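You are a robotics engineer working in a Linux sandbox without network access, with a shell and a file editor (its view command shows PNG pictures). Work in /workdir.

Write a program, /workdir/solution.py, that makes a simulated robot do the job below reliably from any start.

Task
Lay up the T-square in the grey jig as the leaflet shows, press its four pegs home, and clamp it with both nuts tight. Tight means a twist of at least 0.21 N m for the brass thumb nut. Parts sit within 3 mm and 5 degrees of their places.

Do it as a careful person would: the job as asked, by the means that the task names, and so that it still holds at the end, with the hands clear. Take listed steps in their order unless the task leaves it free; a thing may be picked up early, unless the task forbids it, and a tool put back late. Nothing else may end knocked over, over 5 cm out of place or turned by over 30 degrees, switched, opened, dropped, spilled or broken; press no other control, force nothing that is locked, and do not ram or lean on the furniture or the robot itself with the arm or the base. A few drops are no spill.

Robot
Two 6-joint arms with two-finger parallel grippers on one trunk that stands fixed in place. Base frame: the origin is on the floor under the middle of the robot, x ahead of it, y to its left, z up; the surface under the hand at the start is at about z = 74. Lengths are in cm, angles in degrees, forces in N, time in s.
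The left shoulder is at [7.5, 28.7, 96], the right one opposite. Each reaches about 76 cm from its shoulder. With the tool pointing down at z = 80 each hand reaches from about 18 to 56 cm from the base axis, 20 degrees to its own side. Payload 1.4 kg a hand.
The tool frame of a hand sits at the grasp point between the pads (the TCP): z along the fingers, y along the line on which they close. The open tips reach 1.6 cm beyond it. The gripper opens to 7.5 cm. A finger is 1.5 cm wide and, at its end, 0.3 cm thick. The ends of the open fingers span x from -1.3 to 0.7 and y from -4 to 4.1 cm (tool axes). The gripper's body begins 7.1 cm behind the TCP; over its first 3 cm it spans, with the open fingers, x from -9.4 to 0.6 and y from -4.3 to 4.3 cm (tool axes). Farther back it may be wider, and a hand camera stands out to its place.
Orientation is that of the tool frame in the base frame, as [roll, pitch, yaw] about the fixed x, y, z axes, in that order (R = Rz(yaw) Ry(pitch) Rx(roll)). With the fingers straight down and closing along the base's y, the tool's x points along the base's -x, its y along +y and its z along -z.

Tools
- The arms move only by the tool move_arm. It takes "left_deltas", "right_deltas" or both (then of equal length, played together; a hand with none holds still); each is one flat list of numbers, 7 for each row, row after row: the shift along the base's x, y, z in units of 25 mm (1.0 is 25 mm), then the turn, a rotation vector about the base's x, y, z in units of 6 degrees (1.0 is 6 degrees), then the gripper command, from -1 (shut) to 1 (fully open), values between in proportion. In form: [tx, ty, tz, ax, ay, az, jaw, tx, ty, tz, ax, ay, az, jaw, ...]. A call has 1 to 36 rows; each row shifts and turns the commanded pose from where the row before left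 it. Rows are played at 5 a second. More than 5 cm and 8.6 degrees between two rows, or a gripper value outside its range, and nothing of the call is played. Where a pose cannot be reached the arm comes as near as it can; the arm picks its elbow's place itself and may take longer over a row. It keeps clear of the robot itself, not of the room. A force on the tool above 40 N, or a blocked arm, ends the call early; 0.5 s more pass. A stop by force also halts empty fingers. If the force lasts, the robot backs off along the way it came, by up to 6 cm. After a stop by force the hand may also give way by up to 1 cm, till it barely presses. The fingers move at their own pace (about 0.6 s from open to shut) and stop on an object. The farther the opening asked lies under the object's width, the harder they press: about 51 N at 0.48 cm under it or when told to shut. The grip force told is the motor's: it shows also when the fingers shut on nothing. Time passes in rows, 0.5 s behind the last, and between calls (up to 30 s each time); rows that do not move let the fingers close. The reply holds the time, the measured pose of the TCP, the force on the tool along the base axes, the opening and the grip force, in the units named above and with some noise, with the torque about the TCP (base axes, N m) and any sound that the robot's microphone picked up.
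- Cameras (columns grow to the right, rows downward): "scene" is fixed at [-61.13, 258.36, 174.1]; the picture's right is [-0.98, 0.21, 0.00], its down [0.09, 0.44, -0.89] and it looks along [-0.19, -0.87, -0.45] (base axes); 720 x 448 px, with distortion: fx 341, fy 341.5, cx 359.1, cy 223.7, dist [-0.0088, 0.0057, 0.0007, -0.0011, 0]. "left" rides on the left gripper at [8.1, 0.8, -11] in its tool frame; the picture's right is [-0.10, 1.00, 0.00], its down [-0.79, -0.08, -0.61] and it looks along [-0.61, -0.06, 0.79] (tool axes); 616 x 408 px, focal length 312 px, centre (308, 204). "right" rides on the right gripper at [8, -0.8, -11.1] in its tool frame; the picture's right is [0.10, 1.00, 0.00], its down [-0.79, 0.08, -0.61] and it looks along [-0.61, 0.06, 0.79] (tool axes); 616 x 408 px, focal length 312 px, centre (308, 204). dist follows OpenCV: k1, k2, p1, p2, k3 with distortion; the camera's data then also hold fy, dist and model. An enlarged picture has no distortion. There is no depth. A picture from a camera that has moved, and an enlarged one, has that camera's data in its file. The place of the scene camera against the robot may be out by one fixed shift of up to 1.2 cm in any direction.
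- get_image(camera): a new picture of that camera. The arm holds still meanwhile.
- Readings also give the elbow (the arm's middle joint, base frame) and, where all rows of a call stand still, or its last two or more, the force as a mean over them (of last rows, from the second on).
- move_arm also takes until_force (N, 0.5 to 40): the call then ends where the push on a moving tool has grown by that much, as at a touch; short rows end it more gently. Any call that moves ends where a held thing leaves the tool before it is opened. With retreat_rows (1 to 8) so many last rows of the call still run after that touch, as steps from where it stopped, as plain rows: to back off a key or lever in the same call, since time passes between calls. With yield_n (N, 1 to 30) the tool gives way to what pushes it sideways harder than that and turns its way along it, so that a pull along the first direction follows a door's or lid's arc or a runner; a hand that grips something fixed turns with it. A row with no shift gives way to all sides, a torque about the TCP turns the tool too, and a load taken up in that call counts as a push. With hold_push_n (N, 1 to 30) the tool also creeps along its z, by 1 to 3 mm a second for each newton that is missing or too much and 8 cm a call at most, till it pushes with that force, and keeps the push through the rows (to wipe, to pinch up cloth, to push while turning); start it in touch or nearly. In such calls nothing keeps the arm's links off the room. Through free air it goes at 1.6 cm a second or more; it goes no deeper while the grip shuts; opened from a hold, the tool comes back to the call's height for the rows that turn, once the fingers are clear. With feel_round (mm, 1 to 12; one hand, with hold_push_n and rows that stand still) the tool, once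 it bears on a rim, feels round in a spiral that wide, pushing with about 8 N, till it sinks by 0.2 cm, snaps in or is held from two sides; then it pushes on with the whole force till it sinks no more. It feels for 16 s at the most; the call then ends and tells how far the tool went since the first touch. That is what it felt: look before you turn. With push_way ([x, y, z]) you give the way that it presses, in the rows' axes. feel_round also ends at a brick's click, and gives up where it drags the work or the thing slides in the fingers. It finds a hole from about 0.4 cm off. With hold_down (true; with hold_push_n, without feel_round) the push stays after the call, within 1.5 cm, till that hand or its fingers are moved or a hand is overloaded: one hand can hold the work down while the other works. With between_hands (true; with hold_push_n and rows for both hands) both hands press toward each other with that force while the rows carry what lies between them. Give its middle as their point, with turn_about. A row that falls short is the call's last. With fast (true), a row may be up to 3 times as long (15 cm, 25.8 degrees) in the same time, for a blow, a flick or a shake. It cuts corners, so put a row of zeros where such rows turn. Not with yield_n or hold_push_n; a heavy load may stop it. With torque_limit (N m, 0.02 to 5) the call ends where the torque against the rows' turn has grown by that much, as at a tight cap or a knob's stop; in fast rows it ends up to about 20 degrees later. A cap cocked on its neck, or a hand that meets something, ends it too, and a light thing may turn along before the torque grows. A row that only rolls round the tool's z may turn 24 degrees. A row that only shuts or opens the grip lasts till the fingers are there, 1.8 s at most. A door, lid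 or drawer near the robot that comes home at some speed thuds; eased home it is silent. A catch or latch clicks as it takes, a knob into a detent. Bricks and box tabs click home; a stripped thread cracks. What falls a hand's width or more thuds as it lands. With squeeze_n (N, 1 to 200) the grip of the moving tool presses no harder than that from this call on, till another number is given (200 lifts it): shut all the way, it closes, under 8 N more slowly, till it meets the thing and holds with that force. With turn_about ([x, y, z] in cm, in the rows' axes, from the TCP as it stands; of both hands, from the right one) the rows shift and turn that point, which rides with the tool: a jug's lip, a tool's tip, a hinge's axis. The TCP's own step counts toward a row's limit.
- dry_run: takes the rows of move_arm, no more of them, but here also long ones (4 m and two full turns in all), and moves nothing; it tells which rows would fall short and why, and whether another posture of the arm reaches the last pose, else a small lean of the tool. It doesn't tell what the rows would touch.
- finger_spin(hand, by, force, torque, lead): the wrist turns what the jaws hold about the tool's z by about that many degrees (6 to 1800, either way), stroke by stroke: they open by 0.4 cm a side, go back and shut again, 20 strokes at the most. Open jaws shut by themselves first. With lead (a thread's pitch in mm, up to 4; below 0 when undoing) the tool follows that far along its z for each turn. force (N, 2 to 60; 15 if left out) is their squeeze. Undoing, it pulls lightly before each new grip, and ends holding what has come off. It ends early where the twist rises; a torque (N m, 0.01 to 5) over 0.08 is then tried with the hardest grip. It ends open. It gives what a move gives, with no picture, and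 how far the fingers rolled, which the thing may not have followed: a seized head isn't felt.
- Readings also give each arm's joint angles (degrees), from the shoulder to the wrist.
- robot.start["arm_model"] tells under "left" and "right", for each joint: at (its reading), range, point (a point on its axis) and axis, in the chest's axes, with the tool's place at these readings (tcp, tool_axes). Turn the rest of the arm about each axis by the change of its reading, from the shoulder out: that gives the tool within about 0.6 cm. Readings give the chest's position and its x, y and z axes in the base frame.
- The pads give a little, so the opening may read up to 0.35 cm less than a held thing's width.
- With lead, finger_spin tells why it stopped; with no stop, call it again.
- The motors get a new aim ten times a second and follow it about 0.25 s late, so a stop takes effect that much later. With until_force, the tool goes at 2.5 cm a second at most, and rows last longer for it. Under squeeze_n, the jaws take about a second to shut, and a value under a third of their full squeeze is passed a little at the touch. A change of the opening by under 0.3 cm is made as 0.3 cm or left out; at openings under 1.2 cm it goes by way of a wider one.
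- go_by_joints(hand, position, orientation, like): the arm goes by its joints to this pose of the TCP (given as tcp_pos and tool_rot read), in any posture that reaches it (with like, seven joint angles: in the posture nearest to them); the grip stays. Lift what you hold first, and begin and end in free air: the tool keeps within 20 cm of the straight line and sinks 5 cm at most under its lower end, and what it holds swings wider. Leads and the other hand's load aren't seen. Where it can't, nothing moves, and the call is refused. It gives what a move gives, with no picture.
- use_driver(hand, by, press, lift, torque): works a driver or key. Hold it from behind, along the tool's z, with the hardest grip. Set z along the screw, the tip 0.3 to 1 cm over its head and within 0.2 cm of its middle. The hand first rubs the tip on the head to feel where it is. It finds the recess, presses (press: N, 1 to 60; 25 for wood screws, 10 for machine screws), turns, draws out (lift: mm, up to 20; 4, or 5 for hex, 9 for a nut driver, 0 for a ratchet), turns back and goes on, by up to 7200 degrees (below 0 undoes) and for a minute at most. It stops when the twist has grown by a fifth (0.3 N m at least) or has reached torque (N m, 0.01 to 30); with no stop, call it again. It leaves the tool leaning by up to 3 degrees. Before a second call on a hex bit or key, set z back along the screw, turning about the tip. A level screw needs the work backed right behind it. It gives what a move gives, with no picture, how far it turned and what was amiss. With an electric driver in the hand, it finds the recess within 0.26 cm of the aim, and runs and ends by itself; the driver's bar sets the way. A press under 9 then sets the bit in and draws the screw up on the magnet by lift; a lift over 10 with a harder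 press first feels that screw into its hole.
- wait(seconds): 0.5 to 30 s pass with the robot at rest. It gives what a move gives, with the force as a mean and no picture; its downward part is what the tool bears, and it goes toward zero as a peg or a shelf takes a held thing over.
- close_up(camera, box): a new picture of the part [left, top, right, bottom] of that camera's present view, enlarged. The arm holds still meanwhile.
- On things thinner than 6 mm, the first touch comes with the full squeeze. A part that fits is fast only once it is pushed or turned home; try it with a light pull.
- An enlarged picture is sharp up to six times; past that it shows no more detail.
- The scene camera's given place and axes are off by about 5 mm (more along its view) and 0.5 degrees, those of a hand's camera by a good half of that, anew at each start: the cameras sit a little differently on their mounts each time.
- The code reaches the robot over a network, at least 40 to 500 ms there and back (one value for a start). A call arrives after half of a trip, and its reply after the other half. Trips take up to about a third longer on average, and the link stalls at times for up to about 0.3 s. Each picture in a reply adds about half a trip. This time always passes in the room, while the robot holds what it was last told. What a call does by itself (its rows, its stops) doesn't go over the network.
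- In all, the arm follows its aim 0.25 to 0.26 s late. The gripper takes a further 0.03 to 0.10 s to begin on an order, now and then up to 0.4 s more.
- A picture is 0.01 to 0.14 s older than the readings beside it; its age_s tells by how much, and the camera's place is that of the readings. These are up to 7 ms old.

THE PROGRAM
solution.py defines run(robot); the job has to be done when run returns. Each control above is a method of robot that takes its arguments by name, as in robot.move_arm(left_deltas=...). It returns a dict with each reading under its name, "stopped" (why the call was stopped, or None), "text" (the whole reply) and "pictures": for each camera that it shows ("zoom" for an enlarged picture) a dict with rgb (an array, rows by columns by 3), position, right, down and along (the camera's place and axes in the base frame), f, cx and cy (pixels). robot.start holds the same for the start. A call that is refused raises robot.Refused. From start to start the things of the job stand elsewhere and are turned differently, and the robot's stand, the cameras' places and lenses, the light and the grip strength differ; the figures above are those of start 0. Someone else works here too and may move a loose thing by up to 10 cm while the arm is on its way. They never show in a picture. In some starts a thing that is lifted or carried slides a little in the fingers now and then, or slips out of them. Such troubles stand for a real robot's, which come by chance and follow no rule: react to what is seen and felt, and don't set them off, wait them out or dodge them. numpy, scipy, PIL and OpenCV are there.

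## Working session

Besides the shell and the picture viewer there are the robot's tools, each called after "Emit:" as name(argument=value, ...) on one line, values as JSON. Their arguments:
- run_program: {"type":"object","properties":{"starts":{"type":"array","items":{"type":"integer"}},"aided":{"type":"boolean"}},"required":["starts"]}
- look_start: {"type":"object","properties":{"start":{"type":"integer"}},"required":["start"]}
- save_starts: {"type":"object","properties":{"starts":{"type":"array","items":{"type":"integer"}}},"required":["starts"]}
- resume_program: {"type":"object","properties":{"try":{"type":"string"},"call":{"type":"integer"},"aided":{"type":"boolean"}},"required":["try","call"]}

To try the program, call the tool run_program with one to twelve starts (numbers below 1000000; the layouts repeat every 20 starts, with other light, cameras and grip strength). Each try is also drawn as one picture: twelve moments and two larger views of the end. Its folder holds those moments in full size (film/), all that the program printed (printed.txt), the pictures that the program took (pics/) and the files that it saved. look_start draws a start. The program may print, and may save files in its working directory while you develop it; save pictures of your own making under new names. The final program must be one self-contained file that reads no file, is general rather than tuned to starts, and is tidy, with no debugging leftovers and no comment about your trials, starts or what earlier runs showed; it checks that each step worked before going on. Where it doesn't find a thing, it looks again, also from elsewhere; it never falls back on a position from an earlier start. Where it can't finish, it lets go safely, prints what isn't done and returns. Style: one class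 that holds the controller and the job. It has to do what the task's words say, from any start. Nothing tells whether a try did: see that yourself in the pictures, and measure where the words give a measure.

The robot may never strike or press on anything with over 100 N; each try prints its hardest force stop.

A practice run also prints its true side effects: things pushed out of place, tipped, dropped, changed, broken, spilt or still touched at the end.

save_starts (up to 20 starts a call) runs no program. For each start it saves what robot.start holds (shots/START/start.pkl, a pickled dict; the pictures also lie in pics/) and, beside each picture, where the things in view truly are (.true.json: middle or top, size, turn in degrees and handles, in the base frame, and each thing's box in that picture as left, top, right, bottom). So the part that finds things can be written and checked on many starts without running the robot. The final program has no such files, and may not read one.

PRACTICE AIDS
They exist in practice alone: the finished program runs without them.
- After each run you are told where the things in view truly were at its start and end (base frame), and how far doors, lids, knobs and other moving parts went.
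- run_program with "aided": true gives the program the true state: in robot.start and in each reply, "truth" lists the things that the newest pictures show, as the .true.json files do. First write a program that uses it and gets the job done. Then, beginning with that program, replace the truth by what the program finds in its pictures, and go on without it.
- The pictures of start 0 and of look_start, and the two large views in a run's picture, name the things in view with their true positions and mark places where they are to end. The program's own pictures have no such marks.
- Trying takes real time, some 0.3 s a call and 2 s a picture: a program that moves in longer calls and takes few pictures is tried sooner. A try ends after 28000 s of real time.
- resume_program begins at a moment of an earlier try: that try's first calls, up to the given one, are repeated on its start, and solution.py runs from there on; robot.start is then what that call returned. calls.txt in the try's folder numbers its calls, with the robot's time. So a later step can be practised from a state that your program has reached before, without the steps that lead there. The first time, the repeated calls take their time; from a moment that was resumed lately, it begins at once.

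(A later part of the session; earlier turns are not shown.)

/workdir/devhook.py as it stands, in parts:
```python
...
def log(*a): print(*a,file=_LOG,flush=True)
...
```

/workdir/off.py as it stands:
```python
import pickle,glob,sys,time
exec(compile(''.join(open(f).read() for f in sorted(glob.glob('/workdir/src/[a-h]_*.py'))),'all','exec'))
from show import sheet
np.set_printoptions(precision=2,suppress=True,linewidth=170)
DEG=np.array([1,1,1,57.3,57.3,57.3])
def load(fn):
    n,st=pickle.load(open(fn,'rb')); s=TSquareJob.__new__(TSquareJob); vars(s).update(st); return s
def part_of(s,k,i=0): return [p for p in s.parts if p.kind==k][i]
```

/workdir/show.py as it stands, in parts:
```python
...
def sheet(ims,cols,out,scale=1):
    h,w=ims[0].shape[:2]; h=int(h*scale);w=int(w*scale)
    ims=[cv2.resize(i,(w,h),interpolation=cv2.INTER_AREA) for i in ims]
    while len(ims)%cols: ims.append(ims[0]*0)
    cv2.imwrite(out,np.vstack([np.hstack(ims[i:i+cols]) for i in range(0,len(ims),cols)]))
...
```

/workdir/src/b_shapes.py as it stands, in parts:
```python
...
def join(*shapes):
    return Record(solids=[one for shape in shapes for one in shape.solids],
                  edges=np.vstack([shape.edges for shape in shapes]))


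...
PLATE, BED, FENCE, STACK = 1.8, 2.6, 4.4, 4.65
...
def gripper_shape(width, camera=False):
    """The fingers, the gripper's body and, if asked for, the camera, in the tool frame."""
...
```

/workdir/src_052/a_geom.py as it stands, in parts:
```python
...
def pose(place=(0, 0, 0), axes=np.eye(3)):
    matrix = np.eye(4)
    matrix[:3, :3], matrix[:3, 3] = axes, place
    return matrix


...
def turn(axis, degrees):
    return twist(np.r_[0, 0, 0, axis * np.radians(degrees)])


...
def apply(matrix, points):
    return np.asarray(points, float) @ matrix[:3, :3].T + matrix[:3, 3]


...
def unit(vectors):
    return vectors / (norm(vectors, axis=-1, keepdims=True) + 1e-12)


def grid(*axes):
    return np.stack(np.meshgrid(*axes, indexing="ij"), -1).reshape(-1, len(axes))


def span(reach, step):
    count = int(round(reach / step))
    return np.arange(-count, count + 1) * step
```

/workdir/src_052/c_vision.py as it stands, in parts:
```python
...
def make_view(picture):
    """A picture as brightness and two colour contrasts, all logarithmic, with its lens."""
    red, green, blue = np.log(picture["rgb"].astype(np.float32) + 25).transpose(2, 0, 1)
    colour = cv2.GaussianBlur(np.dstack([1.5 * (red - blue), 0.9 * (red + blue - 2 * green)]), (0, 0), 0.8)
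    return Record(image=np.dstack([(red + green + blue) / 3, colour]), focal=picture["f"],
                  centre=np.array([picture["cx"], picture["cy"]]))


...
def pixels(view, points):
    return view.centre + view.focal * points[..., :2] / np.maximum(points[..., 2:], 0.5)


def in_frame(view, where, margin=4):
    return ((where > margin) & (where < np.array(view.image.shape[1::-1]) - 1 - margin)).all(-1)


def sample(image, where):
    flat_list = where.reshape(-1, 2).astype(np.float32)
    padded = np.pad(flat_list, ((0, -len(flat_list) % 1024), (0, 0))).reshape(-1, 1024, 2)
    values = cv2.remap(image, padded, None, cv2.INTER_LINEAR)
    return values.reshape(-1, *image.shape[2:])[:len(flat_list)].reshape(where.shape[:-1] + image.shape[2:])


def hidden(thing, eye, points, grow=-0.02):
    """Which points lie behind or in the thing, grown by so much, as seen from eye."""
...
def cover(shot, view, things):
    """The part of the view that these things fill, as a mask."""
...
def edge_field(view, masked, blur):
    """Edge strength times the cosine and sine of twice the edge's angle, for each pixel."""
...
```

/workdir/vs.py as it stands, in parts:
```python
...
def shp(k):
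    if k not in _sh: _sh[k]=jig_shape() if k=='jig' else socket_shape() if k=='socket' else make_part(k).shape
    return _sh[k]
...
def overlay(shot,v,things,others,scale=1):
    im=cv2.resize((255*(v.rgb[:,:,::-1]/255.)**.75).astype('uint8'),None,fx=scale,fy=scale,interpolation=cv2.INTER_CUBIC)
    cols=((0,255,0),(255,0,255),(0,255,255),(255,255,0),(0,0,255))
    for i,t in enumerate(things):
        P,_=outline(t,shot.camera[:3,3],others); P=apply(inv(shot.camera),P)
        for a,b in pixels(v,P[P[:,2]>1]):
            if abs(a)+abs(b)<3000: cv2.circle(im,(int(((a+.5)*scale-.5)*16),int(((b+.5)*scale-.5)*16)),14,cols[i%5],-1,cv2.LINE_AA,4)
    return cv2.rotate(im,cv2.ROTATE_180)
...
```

```bash
cd /workdir && cat show.py; cat > t35.py <<'E'
from vs import *
def loaddrop(st,i):
    d=pickle.load(open(f'runs/056_start{st}/drop_{i}.pkl','rb'))
    shots=[]
    for r in d['shots']:
        views=[]
        for b,f,c in r['views']:
            rgb=cv2.imdecode(b,1); v=make_view(dict(rgb=rgb,f=f,cx=c[0],cy=c[1])); v.rgb=rgb; views.append(v)
        shots.append(Record(camera=r['camera'],views=views,gripper=Record(shape=gripper_shape(round(r['width'],2)),pose=r['tool'],blur=.2)))
    d['scene']=[Record(kind=k,shape=shp(k),pose=p) for k,p in d['scene']]
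    return d,shots
if __name__=='__main__':
    ims=[]
    for st,i in ((100,0),(101,3),(102,2)):
        d,shots=loaddrop(st,i)
        print(d['expected'][:3,3],[t for t in d['truth'][-1] if 'peg' in str(t)] if d['truth'][-1] else None)
        for s in shots: ims.append(overlay(s,s.views[0],[],[],1))
    sheet(ims,3,'v/a.png',1)
E
python t35.py
```

```text
import cv2,numpy as np,pickle,sys,glob,os
def sheet(ims,cols,out,scale=1):
    h,w=ims[0].shape[:2]; h=int(h*scale);w=int(w*scale)
    ims=[cv2.resize(i,(w,h),interpolation=cv2.INTER_AREA) for i in ims]
    while len(ims)%cols: ims.append(ims[0]*0)
    cv2.imwrite(out,np.vstack([np.hstack(ims[i:i+cols]) for i in range(0,len(ims),cols)]))
if __name__=='__main__':
    d=glob.glob(f'runs/{int(sys.argv[1]):03d}_*')[0]
    fs=sorted(glob.glob(d+'/pics/*.png'),key=lambda f:int(os.path.basename(f).split('_')[0]))
    fs=eval('fs['+sys.argv[2]+']')
    ims=[]
    for f in fs:
        im=cv2.imread(f)
        if im.shape[1]==616: im=cv2.rotate(im,cv2.ROTATE_180)
        cv2.putText(im,os.path.basename(f)[:-4],(5,25),0,.8,(0,255,0),2); ims.append(im)
    sheet(ims,int(sys.argv[3]),'v/a.png',float(sys.argv[4]))
[56.37 -7.78 79.74] [{'name': 'birch peg', 'centre': [58.6, -16.4, 76.4], 'size': [0.8, 0.8, 2.9], 'yaw': -78.0, 'tilt': 0, 'foot_top_z': [74.9, 77.8]}, {'name': 'birch peg', 'centre': [58.0, -32.0, 76.3], 'size': [0.8, 0.8, 2.9], 'yaw': -90.0, 'tilt': 0, 'foot_top_z': [74.9, 77.8]}]
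[ 57.54 -25.76  78.38] [{'name': 'birch peg', 'centre': [58.1, -11.3, 76.3], 'size': [0.8, 0.8, 2.9], 'yaw': -84.0, 'tilt': 0, 'foot_top_z': [74.9, 77.8]}, {'name': 'birch peg', 'centre': [59.4, -19.6, 75.3], 'size': [0.8, 0.8, 2.9], 'yaw': -121.0, 'tilt': 90, 'foot_top_z': [74.7, 75.9]}, {'name': 'birch peg', 'centre': [56.9, -15.3, 76.3], 'size': [0.8, 0.8, 2.9], 'yaw': -66.0, 'tilt': 0, 'foot_top_z': [74.9, 77.8]}, {'name': 'birch peg', 'centre': [61.1, -34.0, 75.3], 'size': [0.8, 0.8, 2.9], 'yaw': 167.0, 'tilt': 90, 'foot_top_z': [74.7, 75.9]}]
[ 57.22 -29.4   77.64] [{'name': 'birch peg', 'centre': [59.1, -12.9, 75.3], 'size': [0.8, 0.8, 2.9], 'yaw': -23.0, 'tilt': 90, 'foot_top_z': [74.7, 75.9]}, {'name': 'birch peg', 'centre': [58.2, -21.7, 76.3], 'size': [0.8, 0.8, 2.9], 'yaw': -83.0, 'tilt': 0, 'foot_top_z': [74.9, 77.8]}, {'name': 'birch peg', 'centre': [59.8, -40.6, 75.3], 'size': [0.8, 0.8, 2.9], 'yaw': -148.0, 'tilt': 90, 'foot_top_z': [74.7, 75.9]}, {'name': 'birch peg', 'centre': [58.0, -41.0, 76.3], 'size': [0.8, 0.8, 2.9], 'yaw': -90.0, 'tilt': 0, 'foot_top_z': [74.9, 77.8]}]
```

View /workdir/v/a.png

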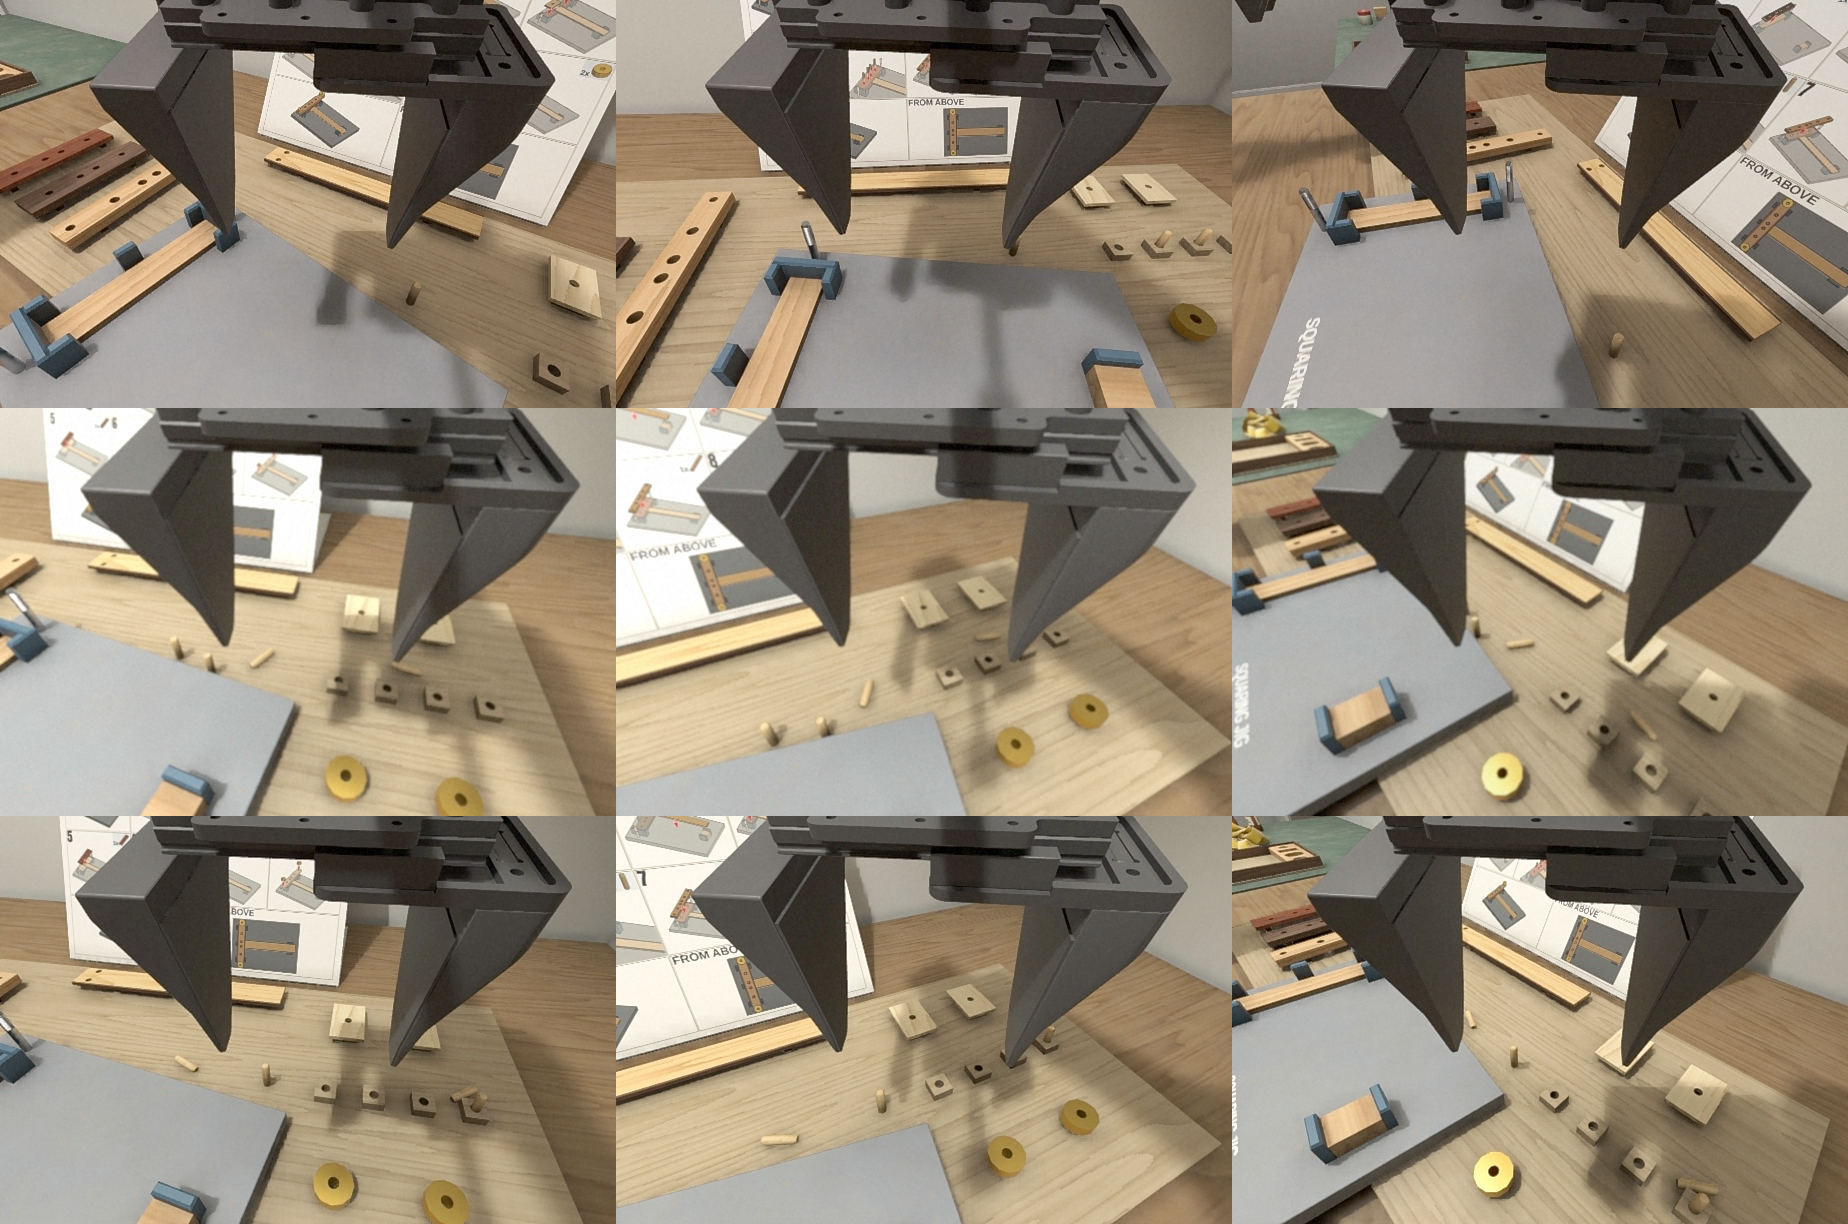

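```bash
cd /workdir && cat > t36.py <<'E'
from t35 import *
def truths(d):
    T={}
    for tr in d['truth']:
        for t in tr or []:
            if 'peg' in t['name']: T[tuple(t['centre'])]=t
    return list(T.values())
def offset(d):
    so=np.array([t.pose[:3,3] for t in d['scene'] if t.kind=='socket'])
    return so.mean(0)-np.array([58,-34.25,74.9])
if __name__=='__main__':
    ims=[]
    for st in range(100,108):
      for i in (3,):
        try: d,shots=loaddrop(st,i)
        except Exception as e: print(st,i,e); continue
        o=offset(d); print(st,i,o,[(t['centre'],t['tilt']) for t in truths(d)])
        for t in truths(d):
            for s in shots:
                v=s.views[0]; p=pixels(v,apply(inv(s.camera),np.array(t['centre'])+o))
                im=cv2.getRectSubPix(v.rgb,(72,72),tuple(map(float,p)))
                ims.append(cv2.rotate(cv2.resize(im[:,:,::-1],None,fx=2,fy=2,interpolation=cv2.INTER_CUBIC),cv2.ROTATE_180))
    sheet(ims,12,'v/a.png',1)
E
python t36.py; cat t34.py
```

```text
100 3 [-0.9 -0.4  0. ] [([58.6, -16.4, 76.3], 0), ([59.3, -29.7, 75.3], 90), ([52.8, -32.5, 75.3], 90), ([57.2, -41.0, 76.8], 41)]
101 3 [-0.55 -0.5   0.  ] [([58.1, -11.3, 76.3], 0), ([59.4, -19.6, 75.3], 90), ([56.9, -15.3, 76.3], 0), ([61.1, -34.0, 75.3], 90)]
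102 3 [-1.3 -3.   0. ] [([59.1, -12.9, 75.3], 90), ([58.2, -21.7, 76.3], 0), ([59.8, -40.6, 75.3], 90), ([56.0, -30.2, 75.3], 90)]
103 3 [-0.2  -0.75  0.  ] [([58.6, -24.1, 76.3], 0), ([62.5, -32.0, 75.3], 90), ([58.1, -33.8, 75.9], 59), ([58.2, -24.9, 76.3], 0)]
104 3 [-1.1 -1.5  0. ] [([61.0, -19.5, 75.3], 90), ([56.3, -29.8, 75.3], 90), ([60.0, -29.4, 75.3], 90), ([57.9, -21.1, 75.3], 90)]
105 3 [-1.45 -1.45  0.  ] [([59.3, -26.1, 75.3], 90), ([62.2, -33.5, 75.3], 90), ([58.6, -23.7, 76.3], 0), ([58.1, -35.1, 75.3], 90)]
106 3 [-2.45 -1.55  0.  ] [([58.6, -27.3, 76.8], 36), ([57.8, -17.1, 75.3], 90), ([57.8, -21.2, 76.3], 0), ([52.9, -26.9, 75.3], 90)]
107 3 [-0.8  -2.05  0.  ] [([58.7, -22.4, 75.3], 90), ([57.1, -18.0, 75.3], 90), ([58.7, -30.4, 76.3], 0), ([59.7, -40.5, 75.9], 122)]
from off import *
s=load('runs/052_start46/ck_08.pkl'); R=s.hands[1]
for place in ((55,-25),(50,-20),(44,-28),(40,-28),(57,-38),(48,-10)):
    print(place,round(bearing(R.arm,np.r_[place,0])))
    for tilt in (42,-48):
        out=[]
        for h in range(-120,121,15):
            tool=tipped((*place,75.0 if tilt>0 else 77.5),bearing(R.arm,np.r_[place,0])+h,tilt); a,room=s.solve(R,tool); out.append(f'{room:4.0f}/{a[2]:<3.0f}')
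        print('  ',tilt,' '.join(out))
print(s.jig.pose[:3,3],[ (p.kind,p.pose[:3,3]) for p in s.parts if p.seat is None])
```

View /workdir/v/a.png

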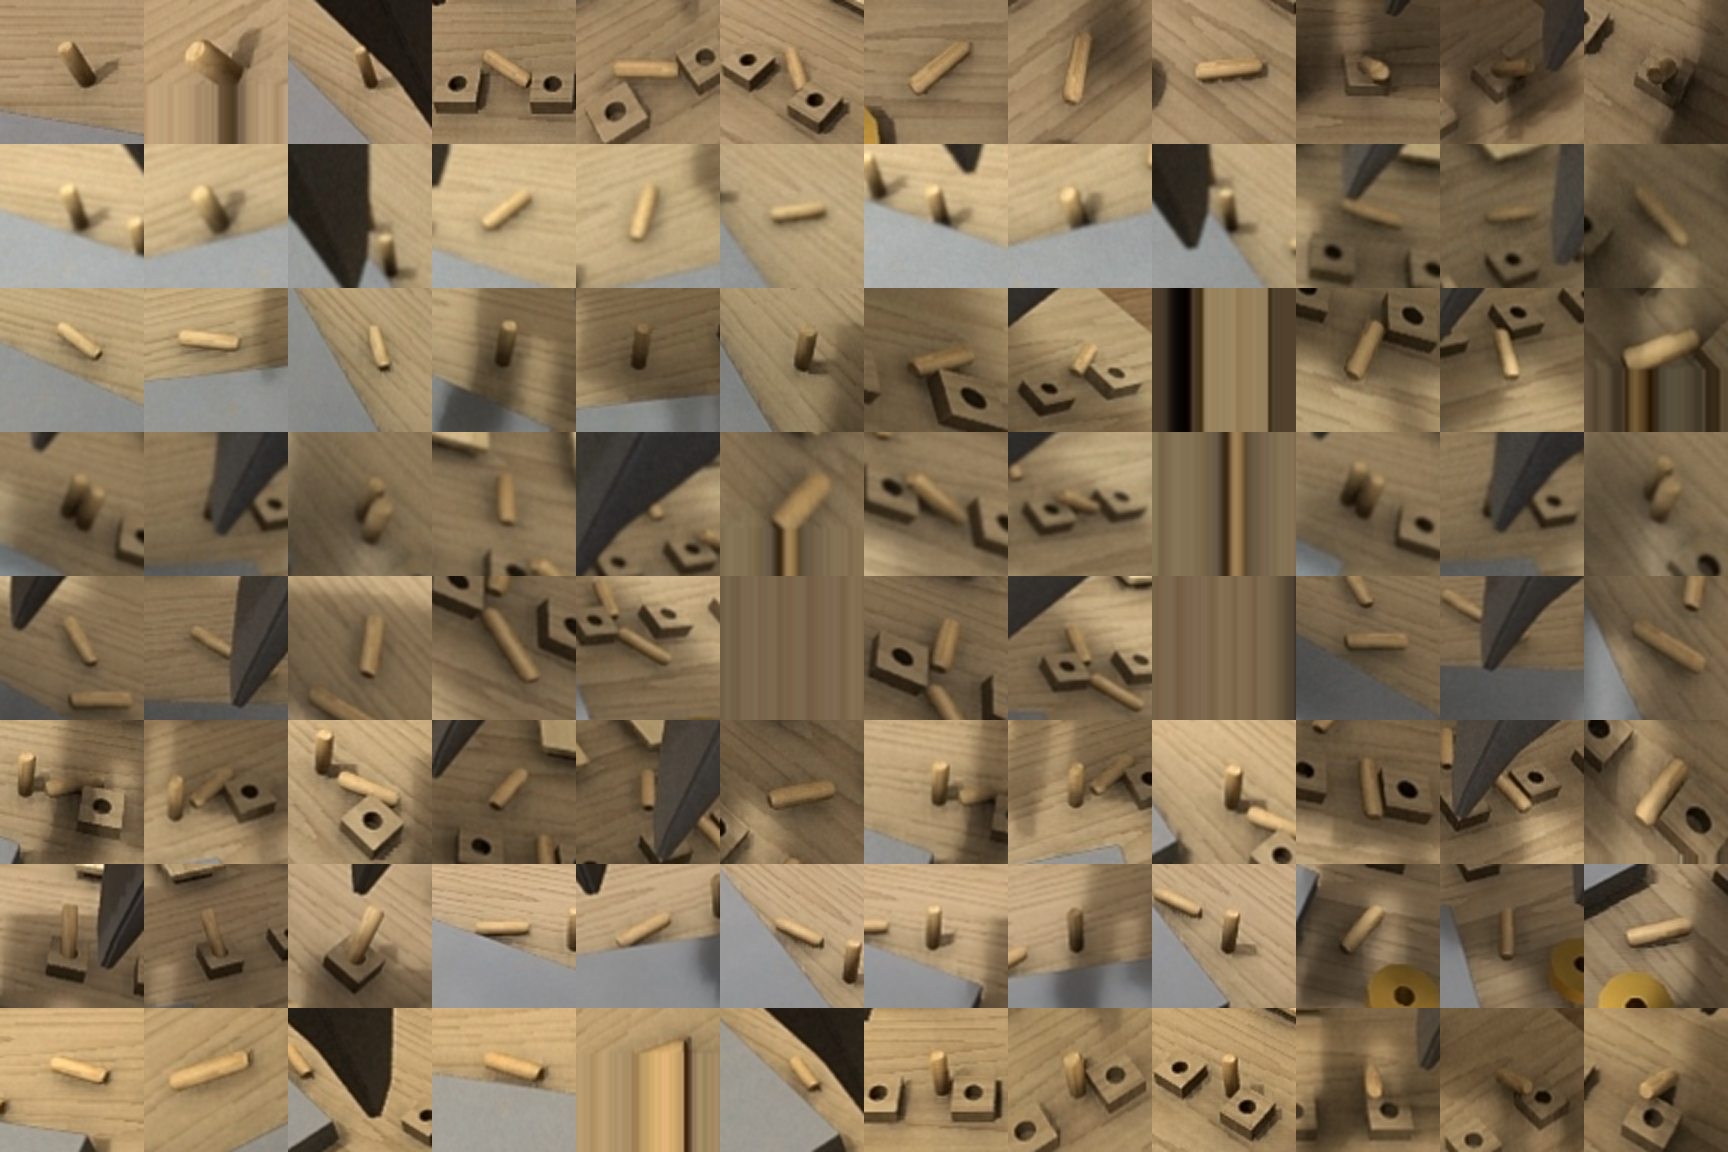

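```bash
cd /workdir && cat > t37.py <<'E'
from t36 import *
ims=[]
for st,i in ((100,3),(103,3),(104,3),(106,3),(101,3),(107,3)):
    d,shots=loaddrop(st,i)
    v=shots[0].views[0]
    l=np.log(cv2.GaussianBlur(v.rgb.astype('f4'),(0,0),1.0)+5)
    w=l[...,0]-l[...,2]
    w2=l[...,0]-l[...,1]
    for x,g in ((w,600),(w2,1200)):
        u=np.clip((x-np.median(x))*g+128,0,255).astype('uint8')
        ims.append(cv2.rotate(cv2.cvtColor(u,cv2.COLOR_GRAY2BGR),cv2.ROTATE_180))
sheet(ims,4,'v/a.png',.75)
E
python t37.py
```

```text
(no output)
```

View /workdir/v/a.png

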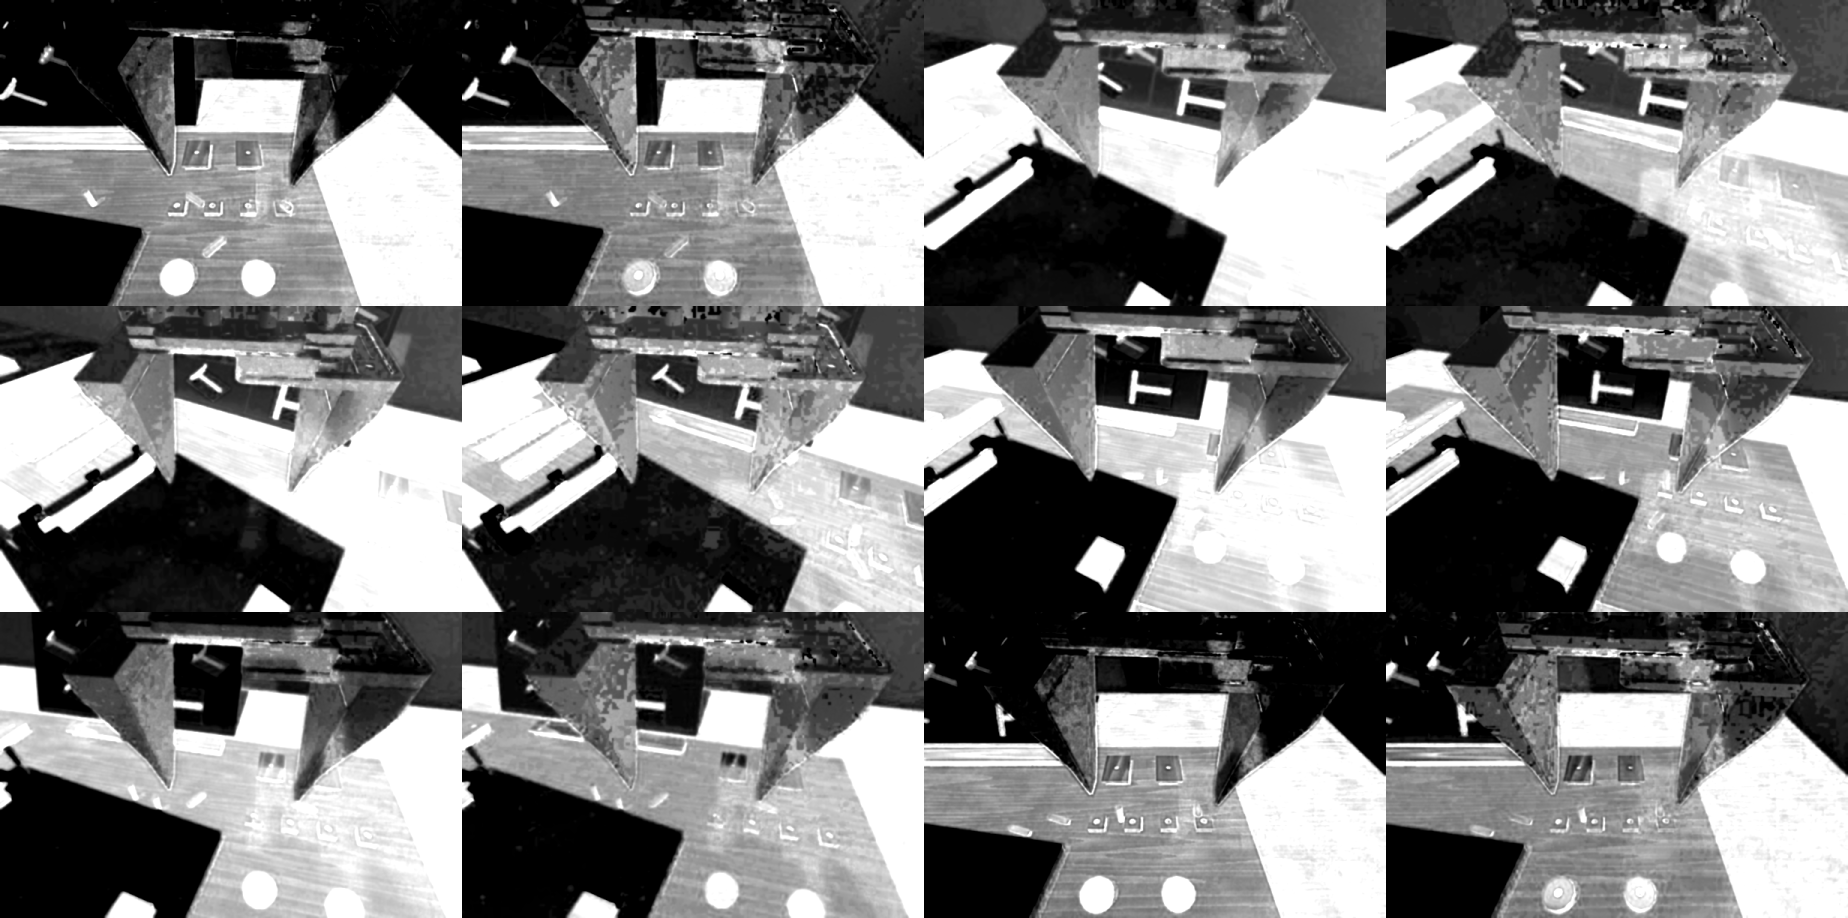

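```bash
cd /workdir && cat > t38.py <<'E'
from t36 import *
def rod_merit(shot, image, middles, axes):
    """How much rods with these middles and axes look like pegs in a shot, and whether it shows them."""
    view, to_camera = shot.views[0], inv(shot.camera)
    aside = unit(np.cross(axes, shot.camera[:3, 3] - middles))
    def spot(along, across):
        return pixels(view, apply(to_camera, middles + along * axes + across * aside))
    o=spot(0,0); a=spot(1,0)-o; b=spot(0,1)-o
    at=lambda along,across: sample(image,o+along*a+across*b).T
    inside=[at(k,0) for k in (-0.9,0,0.9)]
    mid=np.mean(inside,0)
    sides=[np.mean([at(k,s*0.75) for k in (-0.9,0,0.9)],0) for s in (1,-1)]
    ends=[at(1.45*s+s*0.45/np.maximum(norm(a,axis=1,keepdims=True)/norm(b,axis=1,keepdims=True),.3),0) for s in (1,-1)]
    low=np.min(inside,0)
    warm=np.tanh((low[0]-np.maximum(*sides)[0])/W)
    end=np.tanh((low[0]-np.maximum(*ends)[0])/W)
    u=unit(a)@(1,1j); u=u*u
    e=[np.mean([at(k,s*.4) for k in (-.9,-.3,.3,.9)],0) for s in (1,-1)]
    edge=np.minimum(*[x[1]*u.real+x[2]*u.imag for x in e])
    return np.array([warm,end,edge]),low[3]*in_frame(view,o,12)
W=.08
def images(shots,screens):
    out=[]
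    for s in shots:
        v=s.views[0]; m=cover(s,v,[s.gripper]+screens)
        out.append(np.dstack([cv2.GaussianBlur(v.image[...,1],(0,0),.8),edge_field(v,m,1.0),~m]).astype('f4'))
    return out
def search_rod(shots,screens,place,floor,K=(1,.6,1.5)):
    ims=images(shots,screens)
    g=span(12,.3); G=grid(g,g,[0])+np.r_[place[:2],floor]
    best=np.full(len(G),-9.); arg=np.zeros((len(G),6))
    for level in (0,PLATE,STACK-.3):
      for lean,yaws in ((0,[0]),(45,range(0,360,45)),(90,range(0,180,20))):
        if lean==45 and level: continue
        for yaw in yaws:
            ax=apply(turn(Z,yaw)@turn(Y,lean),Z); M=G+Z*(level+.4+1.05*ax[2]+.3*(lean==45))
            tot,wt=0,.7
            for s,im in zip(shots,ims):
                f,w=rod_merit(s,im,M,np.tile(ax,(len(M),1)))
                sc=(np.array(K)@f)*w
                tot=tot+cv2.dilate(sc.reshape(len(g),-1),np.ones((3,3))).ravel()*.7+.3*sc; wt=wt+w
            sc=tot/wt; b=sc>best; best[b]=sc[b]; arg[b]=np.c_[M,np.tile(ax,(len(M),1))][b]
    out=[]
    for _ in range(7):
        i=best.argmax(); out.append((best[i],arg[i])); best[norm(G-G[i],axis=1)<2]=-9
    return out
if __name__=='__main__':
  for st in range(100,108):
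    for i in range(4):
        try: d,shots=loaddrop(st,i)
        except Exception as e: continue
        o=offset(d); known=np.array([t.pose[:3,3]+1.45*Z for t in d['scene'] if t.kind=='peg']).reshape(-1,3)
        T=[(np.array(t['centre'])+o,t['tilt']) for t in truths(d)]
        T=[t for t in T if (not len(known) or norm(known-t[0],axis=1).min()>1.3) and np.abs(t[0]-d['expected'][:3,3])[:2].max()<11.5]
        t0=time.time(); r=search_rod(shots,[t for t in d['scene'] if t.kind not in('jig','socket')],d['expected'][:3,3],d['floor'])
        txt=[]
        for m,a in r[:len(T)+2]:
            ds=[norm(a[:3]-t[0]) for t in T]; j=int(np.argmin(ds)) if ds else 0
            txt.append(f'{m:.2f}'+(f'[{ds[j]:.1f} {np.degrees(np.arccos(a[5])):.0f}/{T[j][1]}]' if ds and ds[j]<1.6 else f'x{(a[:3]-o).round(0).astype(int).tolist()}'))
        print(st,i,len(T),' '.join(txt),round(time.time()-t0),flush=True)
E
python t38.py
```

```text
100 0 1 1.64x[45, -19, 75] 1.45[0.5 0/0] 1.19x[69, 3, 75] 1
100 1 2 2.12x[69, -21, 80] 1.74[0.5 0/0] 1.43x[70, -25, 80] 1.40x[46, -26, 80] 1
100 2 3 1.82[0.3 90/90] 1.78[0.6 0/0] 1.49x[69, -20, 80] 1.38[0.4 90/90] 1.35x[70, -27, 80] 1
100 3 3 1.55[0.2 90/90] 1.52[0.1 90/90] 1.46[0.7 45/41] 1.42x[70, -27, 80] 1.30x[70, -25, 80] 1
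101 0 1 1.17[0.6 0/0] 0.77x[45, 7, 77] 0.64x[55, 5, 77] 1
101 1 2 1.63[0.4 90/90] 1.62x[45, -17, 77] 1.51x[45, -19, 77] 1.46[0.6 0/0] 1
101 2 2 1.56[0.5 0/0] 1.20x[43, -19, 77] 1.17x[59, -19, 75] 1.08[0.8 0/0] 1
101 3 3 1.66x[60, -34, 77] 1.60[0.6 90/90] 1.46[0.6 0/0] 1.15x[55, -19, 81] 0.98x[57, -32, 75] 1
102 0 1 1.62[1.4 90/90] 1.03x[65, -9, 80] 0.92x[70, 3, 75] 1
102 1 2 1.75x[46, -18, 75] 1.52[0.9 0/0] 1.35[1.4 90/90] 0.85x[49, -25, 80] 1
102 2 1 1.79[0.6 0/0] 1.75x[70, -24, 80] 1.07x[57, -32, 76] 1
102 3 2 1.75[0.7 0/0] 1.64x[56, -30, 75] 1.51x[48, -25, 80] 1.33[1.3 90/90] 1
103 0 1 1.51[0.3 0/0] 0.86x[70, -27, 80] 0.86x[49, -24, 81] 1
103 1 2 1.97x[69, -23, 80] 1.60[0.5 0/0] 1.56[0.5 90/90] 1.08x[60, -33, 80] 1
103 2 3 1.94x[69, -21, 80] 1.49[0.6 0/0] 1.44[0.5 90/90] 1.36[0.5 45/59] 1.28x[69, -23, 80] 1
103 3 2 1.07[0.5 45/0] 0.95x[45, -19, 75] 0.85x[57, -27, 76] 0.76x[47, -24, 80] 1
104 0 1 1.50[0.7 90/90] 0.97x[71, -24, 80] 0.72x[63, -3, 80] 1
104 1 2 1.72[1.0 90/57] 1.51x[47, -25, 80] 1.26x[69, -21, 80] 1.24[0.6 90/90] 1
104 2 3 2.68x[69, -21, 80] 1.68[0.3 90/90] 1.57[0.2 90/90] 1.32[0.7 90/90] 0.99x[58, -28, 75] 1
104 3 2 2.10x[46, -18, 77] 1.71[0.6 90/90] 1.61x[43, -16, 75] 1.46[0.7 90/90] 1
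105 0 1 1.34[0.4 90/90] 1.32x[49, -25, 80] 0.91x[48, -19, 75] 1
105 1 2 1.70[0.4 90/90] 1.31[0.4 90/90] 1.19x[69, -31, 75] 1.13x[70, -24, 80] 1
105 2 1 1.57[0.6 0/0] 1.51x[60, -26, 75] 1.18x[45, -18, 75] 1
105 3 3 1.98[0.5 90/90] 1.66[0.4 0/0] 1.30x[69, -21, 80] 1.26x[58, -35, 76] 1.13x[57, -32, 76] 1
106 0 1 1.94x[57, -32, 75] 1.45[1.1 45/30] 1.40x[65, -32, 80] 1
106 1 1 1.57[1.2 90/90] 1.01x[52, 5, 75] 1.00x[45, 6, 76] 1
106 2 2 2.73x[45, -17, 77] 1.55[0.7 0/0] 1.46[1.0 90/90] 1.00x[69, -20, 80] 1
106 3 4 1.91[0.5 0/0] 1.64[0.3 90/90] 1.53[0.3 90/90] 1.36x[57, -32, 75] 1.24[1.0 45/36] 1.18x[56, -27, 76] 1
107 0 1 1.81[0.9 90/90] 0.86x[47, -20, 75] 0.68x[57, -26, 76] 1
107 1 1 1.64[1.1 45/90] 0.83x[46, -19, 77] 0.70x[66, 0, 76] 1
107 2 3 1.54[0.8 90/90] 1.49[0.7 90/90] 1.30[0.4 0/0] 1.28x[57, -32, 76] 1.19x[46, -26, 80] 1
107 3 2 1.79[0.4 0/0] 1.13[0.9 45/122] 1.03x[68, -32, 76] 1.03x[57, -28, 75] 1
```

```bash
cd /workdir && cat > t38.py <<'E'
from t36 import *
def feats(shot, image, middles, axes):
    view, to_camera = shot.views[0], inv(shot.camera)
    aside = unit(np.cross(axes, shot.camera[:3, 3] - middles))
    o,a,b=(pixels(view, apply(to_camera, middles + step)) for step in (0,axes,aside))
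    a,b=a-o,b-o
    at=lambda along,across: sample(image,o+along*a+across*b).T
    inside=np.array([at(k,0) for k in (-1,0,1)])
    sides=np.array([[at(k,s*0.75) for k in (-1,0,1)] for s in (1,-1)])
    ends=np.array([at(s*(1.45+0.5*norm(b,axis=1,keepdims=True)/norm(a,axis=1,keepdims=True)),0) for s in (1,-1)])
    low=inside.min(0); mid=inside.mean(0); sm=sides.mean(1).max(0)
    u=unit(a)@(1,1j); u=u*u
    e=np.array([np.mean([at(k,s*.4) for k in (-.9,-.3,.3,.9)],0) for s in (1,-1)])
    e=e[:,2]*u.real+e[:,3]*u.imag
    ee=np.array([at(s*(1.45+0.15*norm(b,axis=1,keepdims=True)/norm(a,axis=1,keepdims=True)),0) for s in (1,-1)]); ee=-(ee[:,2]*u.real+ee[:,3]*u.imag)
    f=[np.tanh((low-sm)[1]/.08),np.tanh((low-ends.max(0))[1]/.08),e.min(0),e.mean(0),ee.min(0),ee.mean(0),
       np.tanh((inside-sides.mean(0))[:,0].max(0)/.15),np.tanh((mid-sm)[0]/.15),np.tanh((mid-sm)[1]/.08),np.tanh((mid-ends.max(0))[1]/.08),np.tanh((mid-ends.max(0))[0]/.15)]
    return np.array(f),low[4]*in_frame(view,o,12)
def images(shots,screens):
    out=[]
    for s in shots:
        v=s.views[0]; m=cover(s,v,[s.gripper]+screens)
        out.append(np.dstack([cv2.GaussianBlur(v.image[...,:2],(0,0),.8),edge_field(v,m,1.0),~m]).astype('f4'))
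    return out
def search_rod(shots,scene,place,floor,K,count=12):
    ims=images(shots,[t for t in scene if t.kind not in('jig','socket')])
    g=span(12,.3); G=grid(g,g,[0])+np.r_[place[:2],floor]
    for _ in range(24): G[:,2]+=.2*np.any([hidden(t,place+1e4*Z,G+.1*Z) for t in scene if t.kind!='socket'],0)
    best=np.full(len(G),-9.); arg=np.zeros((len(G),6))
    for lean,yaws in ((0,[0]),(45,range(0,360,45)),(90,range(0,180,20))):
        for yaw in yaws:
            ax=apply(turn(Z,yaw)@turn(Y,lean),Z); M=G+Z*(.4+1.05*ax[2]+.3*(lean==45))
            tot,wt=0,1.
            for s,im in zip(shots,ims):
                f,w=feats(s,im,M,np.tile(ax,(len(M),1)))
                sc=(K@f)*w
                tot=tot+cv2.dilate(sc.reshape(len(g),-1),np.ones((3,3))).ravel()*.7+.3*sc; wt=wt+w
            sc=tot/wt-.15*(lean==45); b=sc>best; best[b]=sc[b]; arg[b]=np.c_[M,np.tile(ax,(len(M),1))][b]
    out=[]
    for _ in range(count):
        i=best.argmax(); a=arg[i]; F=0;wt=1.
        M=a[:3]+grid(span(.3,.15),span(.3,.15),[0])
        for s,im in zip(shots,ims):
            f,w=feats(s,im,M,np.tile(a[3:],(len(M),1))); j=((K@f)*w).argmax(); F=F+f[:,j]*w[j]; wt+=w[j]
        out.append((best[i],a,F/wt)); best[norm(G-G[i],axis=1)<2]=-9
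    return out
def evaluate(K,show=True):
  data=[];miss=0;n=0
  for st in range(100,108):
    for i in range(4):
        d,shots=loaddrop(st,i)
        o=offset(d); known=np.array([t.pose[:3,3]+1.45*Z for t in d['scene'] if t.kind=='peg']).reshape(-1,3)
        TT=[(np.array(t['centre'])+o,t['tilt']) for t in truths(d)]
        T=[t for t in TT if (not len(known) or norm(known-t[0],axis=1).min()>1.3) and np.abs(t[0]-d['expected'][:3,3])[:2].max()<11.5]
        r=search_rod(shots,d['scene'],d['expected'][:3,3],d['floor'],K)
        txt=[];hit=set();fp=False
        for m,a,F in r:
            ds=[norm(a[:3]-t[0]) for t in TT]; j=int(np.argmin(ds))
            ok=ds[j]<1.8; data.append((ok,F))
            if not ok: fp=True
            elif not fp: hit.add(j)
            txt.append(f'{m:.2f}'+(f'[{ds[j]:.1f} {np.degrees(np.arccos(a[5])):.0f}/{TT[j][1]}]' if ok else f'x{(a[:3]-o).round(0).astype(int).tolist()}'))
        n+=len(T); miss+=max(0,len(T)-len(hit))
        if show: print(st,i,len(T),'*'*(len(T)-len(hit)),' '.join(txt[:len(T)+2]),flush=True)
  print('miss',miss,'of',n)
  return data
if __name__=='__main__':
    K=np.array([1,.6,1.5,0,0,0,0,0,0,0,0])
    alld=[]
    for it in range(3):
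        data=evaluate(K,it==2); alld+=data
        y=np.array([a for a,_ in alld],float); F=np.array([np.r_[f,1] for _,f in alld])
        from scipy.optimize import minimize
        w=minimize(lambda w:np.logaddexp(0,-(2*y-1)*(F@w)).sum()+.15*w[:-1]@w[:-1],np.zeros(12),bounds=[(0,None)]*11+[(None,None)]).x
        print(w); K=w[:-1]/w[:-1].sum()*3
E
python t38.py
```

```text
miss 4 of 61
[ 2.61  2.13  4.01  3.72  1.92  1.66  1.08  0.65  2.37  2.18  0.   -7.07]
miss 5 of 61
[ 3.35  1.46  5.84  4.39  1.31  0.75  1.49  0.62  2.82  2.17  0.   -7.83]
100 0 1  1.15[0.5 0/0] 0.85x[55, 4, 78] 0.68x[68, 3, 75]
100 1 2  1.21[0.5 0/0] 1.05[0.4 0/0] 0.64x[58, -27, 75] 0.58x[57, -32, 76]
100 2 3  1.36[0.5 90/90] 1.28[0.6 0/0] 1.19[0.4 90/90] 0.63x[57, -32, 76] 0.62x[68, -13, 75]
100 3 3  1.37[0.2 90/90] 1.33[0.1 90/90] 1.03[0.7 45/41] 0.67x[57, -32, 75] 0.65x[69, -31, 75]
101 0 1  0.95[0.6 0/0] 0.71x[54, 4, 78] 0.66x[45, 6, 78]
101 1 2 ** 1.51x[45, -17, 77] 1.38[0.4 90/90] 1.08[0.6 0/0] 0.75x[45, -19, 79]
101 2 2  1.10[0.8 0/0] 0.95[0.3 90/90] 0.81x[43, -17, 79] 0.79[0.8 0/0]
101 3 3  1.33[0.4 90/90] 1.24[0.5 90/90] 1.14[0.6 0/0] 0.64x[57, -32, 76] 0.62x[47, -24, 75]
102 0 1  1.33[1.7 90/90] 0.87x[70, 3, 75] 0.73x[56, 4, 78]
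102 1 2  1.25[1.4 90/90] 1.10[0.9 0/0] 0.95x[46, -18, 79] 0.46x[68, -7, 75]
102 2 1  1.28[0.9 0/0] 0.62x[47, -20, 78] 0.56x[57, -37, 75]
102 3 2  1.50[0.3 90/90] 1.25[1.3 90/90] 1.18[1.0 0/0] 1.13x[46, -19, 79]
103 0 1  1.10[0.3 0/0] 0.46x[51, -25, 75] 0.38x[69, -13, 75]
103 1 2  1.33[0.5 90/90] 1.14[0.5 0/0] 0.62x[47, -20, 78] 0.53x[58, -32, 76]
103 2 3  1.24[0.5 90/90] 1.09[0.6 0/0] 1.08[0.9 90/59] 0.68x[57, -32, 76] 0.58x[47, -20, 78]
103 3 2 ** 0.87x[45, -19, 79] 0.79[0.3 0/0] 0.57x[46, -19, 77] 0.56x[58, -27, 76]
104 0 1  1.33[0.6 90/90] 0.40x[67, -7, 75] 0.39x[63, -19, 75]
104 1 2  1.47[1.0 90/57] 1.20[0.6 90/90] 0.53x[48, -25, 75] 0.52x[51, -28, 75]
104 2 3  1.49[0.3 90/90] 1.32[0.2 90/90] 1.23[0.7 90/90] 0.72x[58, -28, 75] 0.58x[57, -32, 76]
104 3 2  1.40[0.9 90/90] 1.24[0.7 90/90] 1.23x[45, -18, 79] 0.94x[46, -18, 77]
105 0 1  1.16[0.4 90/90] 0.78x[50, -24, 75] 0.67x[58, -27, 75]
105 1 2  1.49[0.6 90/90] 1.14[0.4 90/90] 0.62x[47, -21, 78] 0.57x[57, -32, 75]
105 2 1  1.27[0.5 90/90] 1.20[0.6 0/0] 0.70x[46, -18, 80]
105 3 3  1.65[0.5 90/90] 1.18[0.4 0/0] 1.04[1.3 45/90] 0.91[0.6 90/90] 0.75x[57, -32, 76]
106 0 1  1.08[1.2 90/0] 1.02[1.1 0/30] 0.81x[47, -20, 77]
106 1 1  1.42[1.1 90/90] 0.78x[46, 6, 78] 0.77x[55, 3, 78]
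106 2 2  1.31[1.0 90/90] 1.21[0.7 0/0] 1.04x[45, -18, 80] 0.69x[46, -19, 77]
106 3 4  1.41[0.3 90/90] 1.28[0.5 0/0] 1.22[0.5 90/90] 0.87[0.6 0/36] 0.78x[45, -19, 79] 0.75x[43, -18, 79]
107 0 1  1.49[0.9 90/90] 0.46x[48, -20, 77] 0.44x[56, -26, 75]
107 1 1  1.21[1.0 90/90] 0.68x[54, 3, 79] 0.63x[45, -18, 79]
107 2 3  1.33[0.8 90/90] 1.31[0.7 90/90] 1.03[0.4 0/0] 0.67x[57, -32, 76] 0.53x[46, -24, 75]
107 3 2  1.23[0.5 0/0] 0.92[0.9 45/122] 0.77x[58, -28, 76] 0.75x[66, -34, 75]
miss 4 of 61
[ 3.31  0.43  7.02  4.44  1.46  0.16  1.88  0.49  3.28  3.12  0.   -8.4 ]
```

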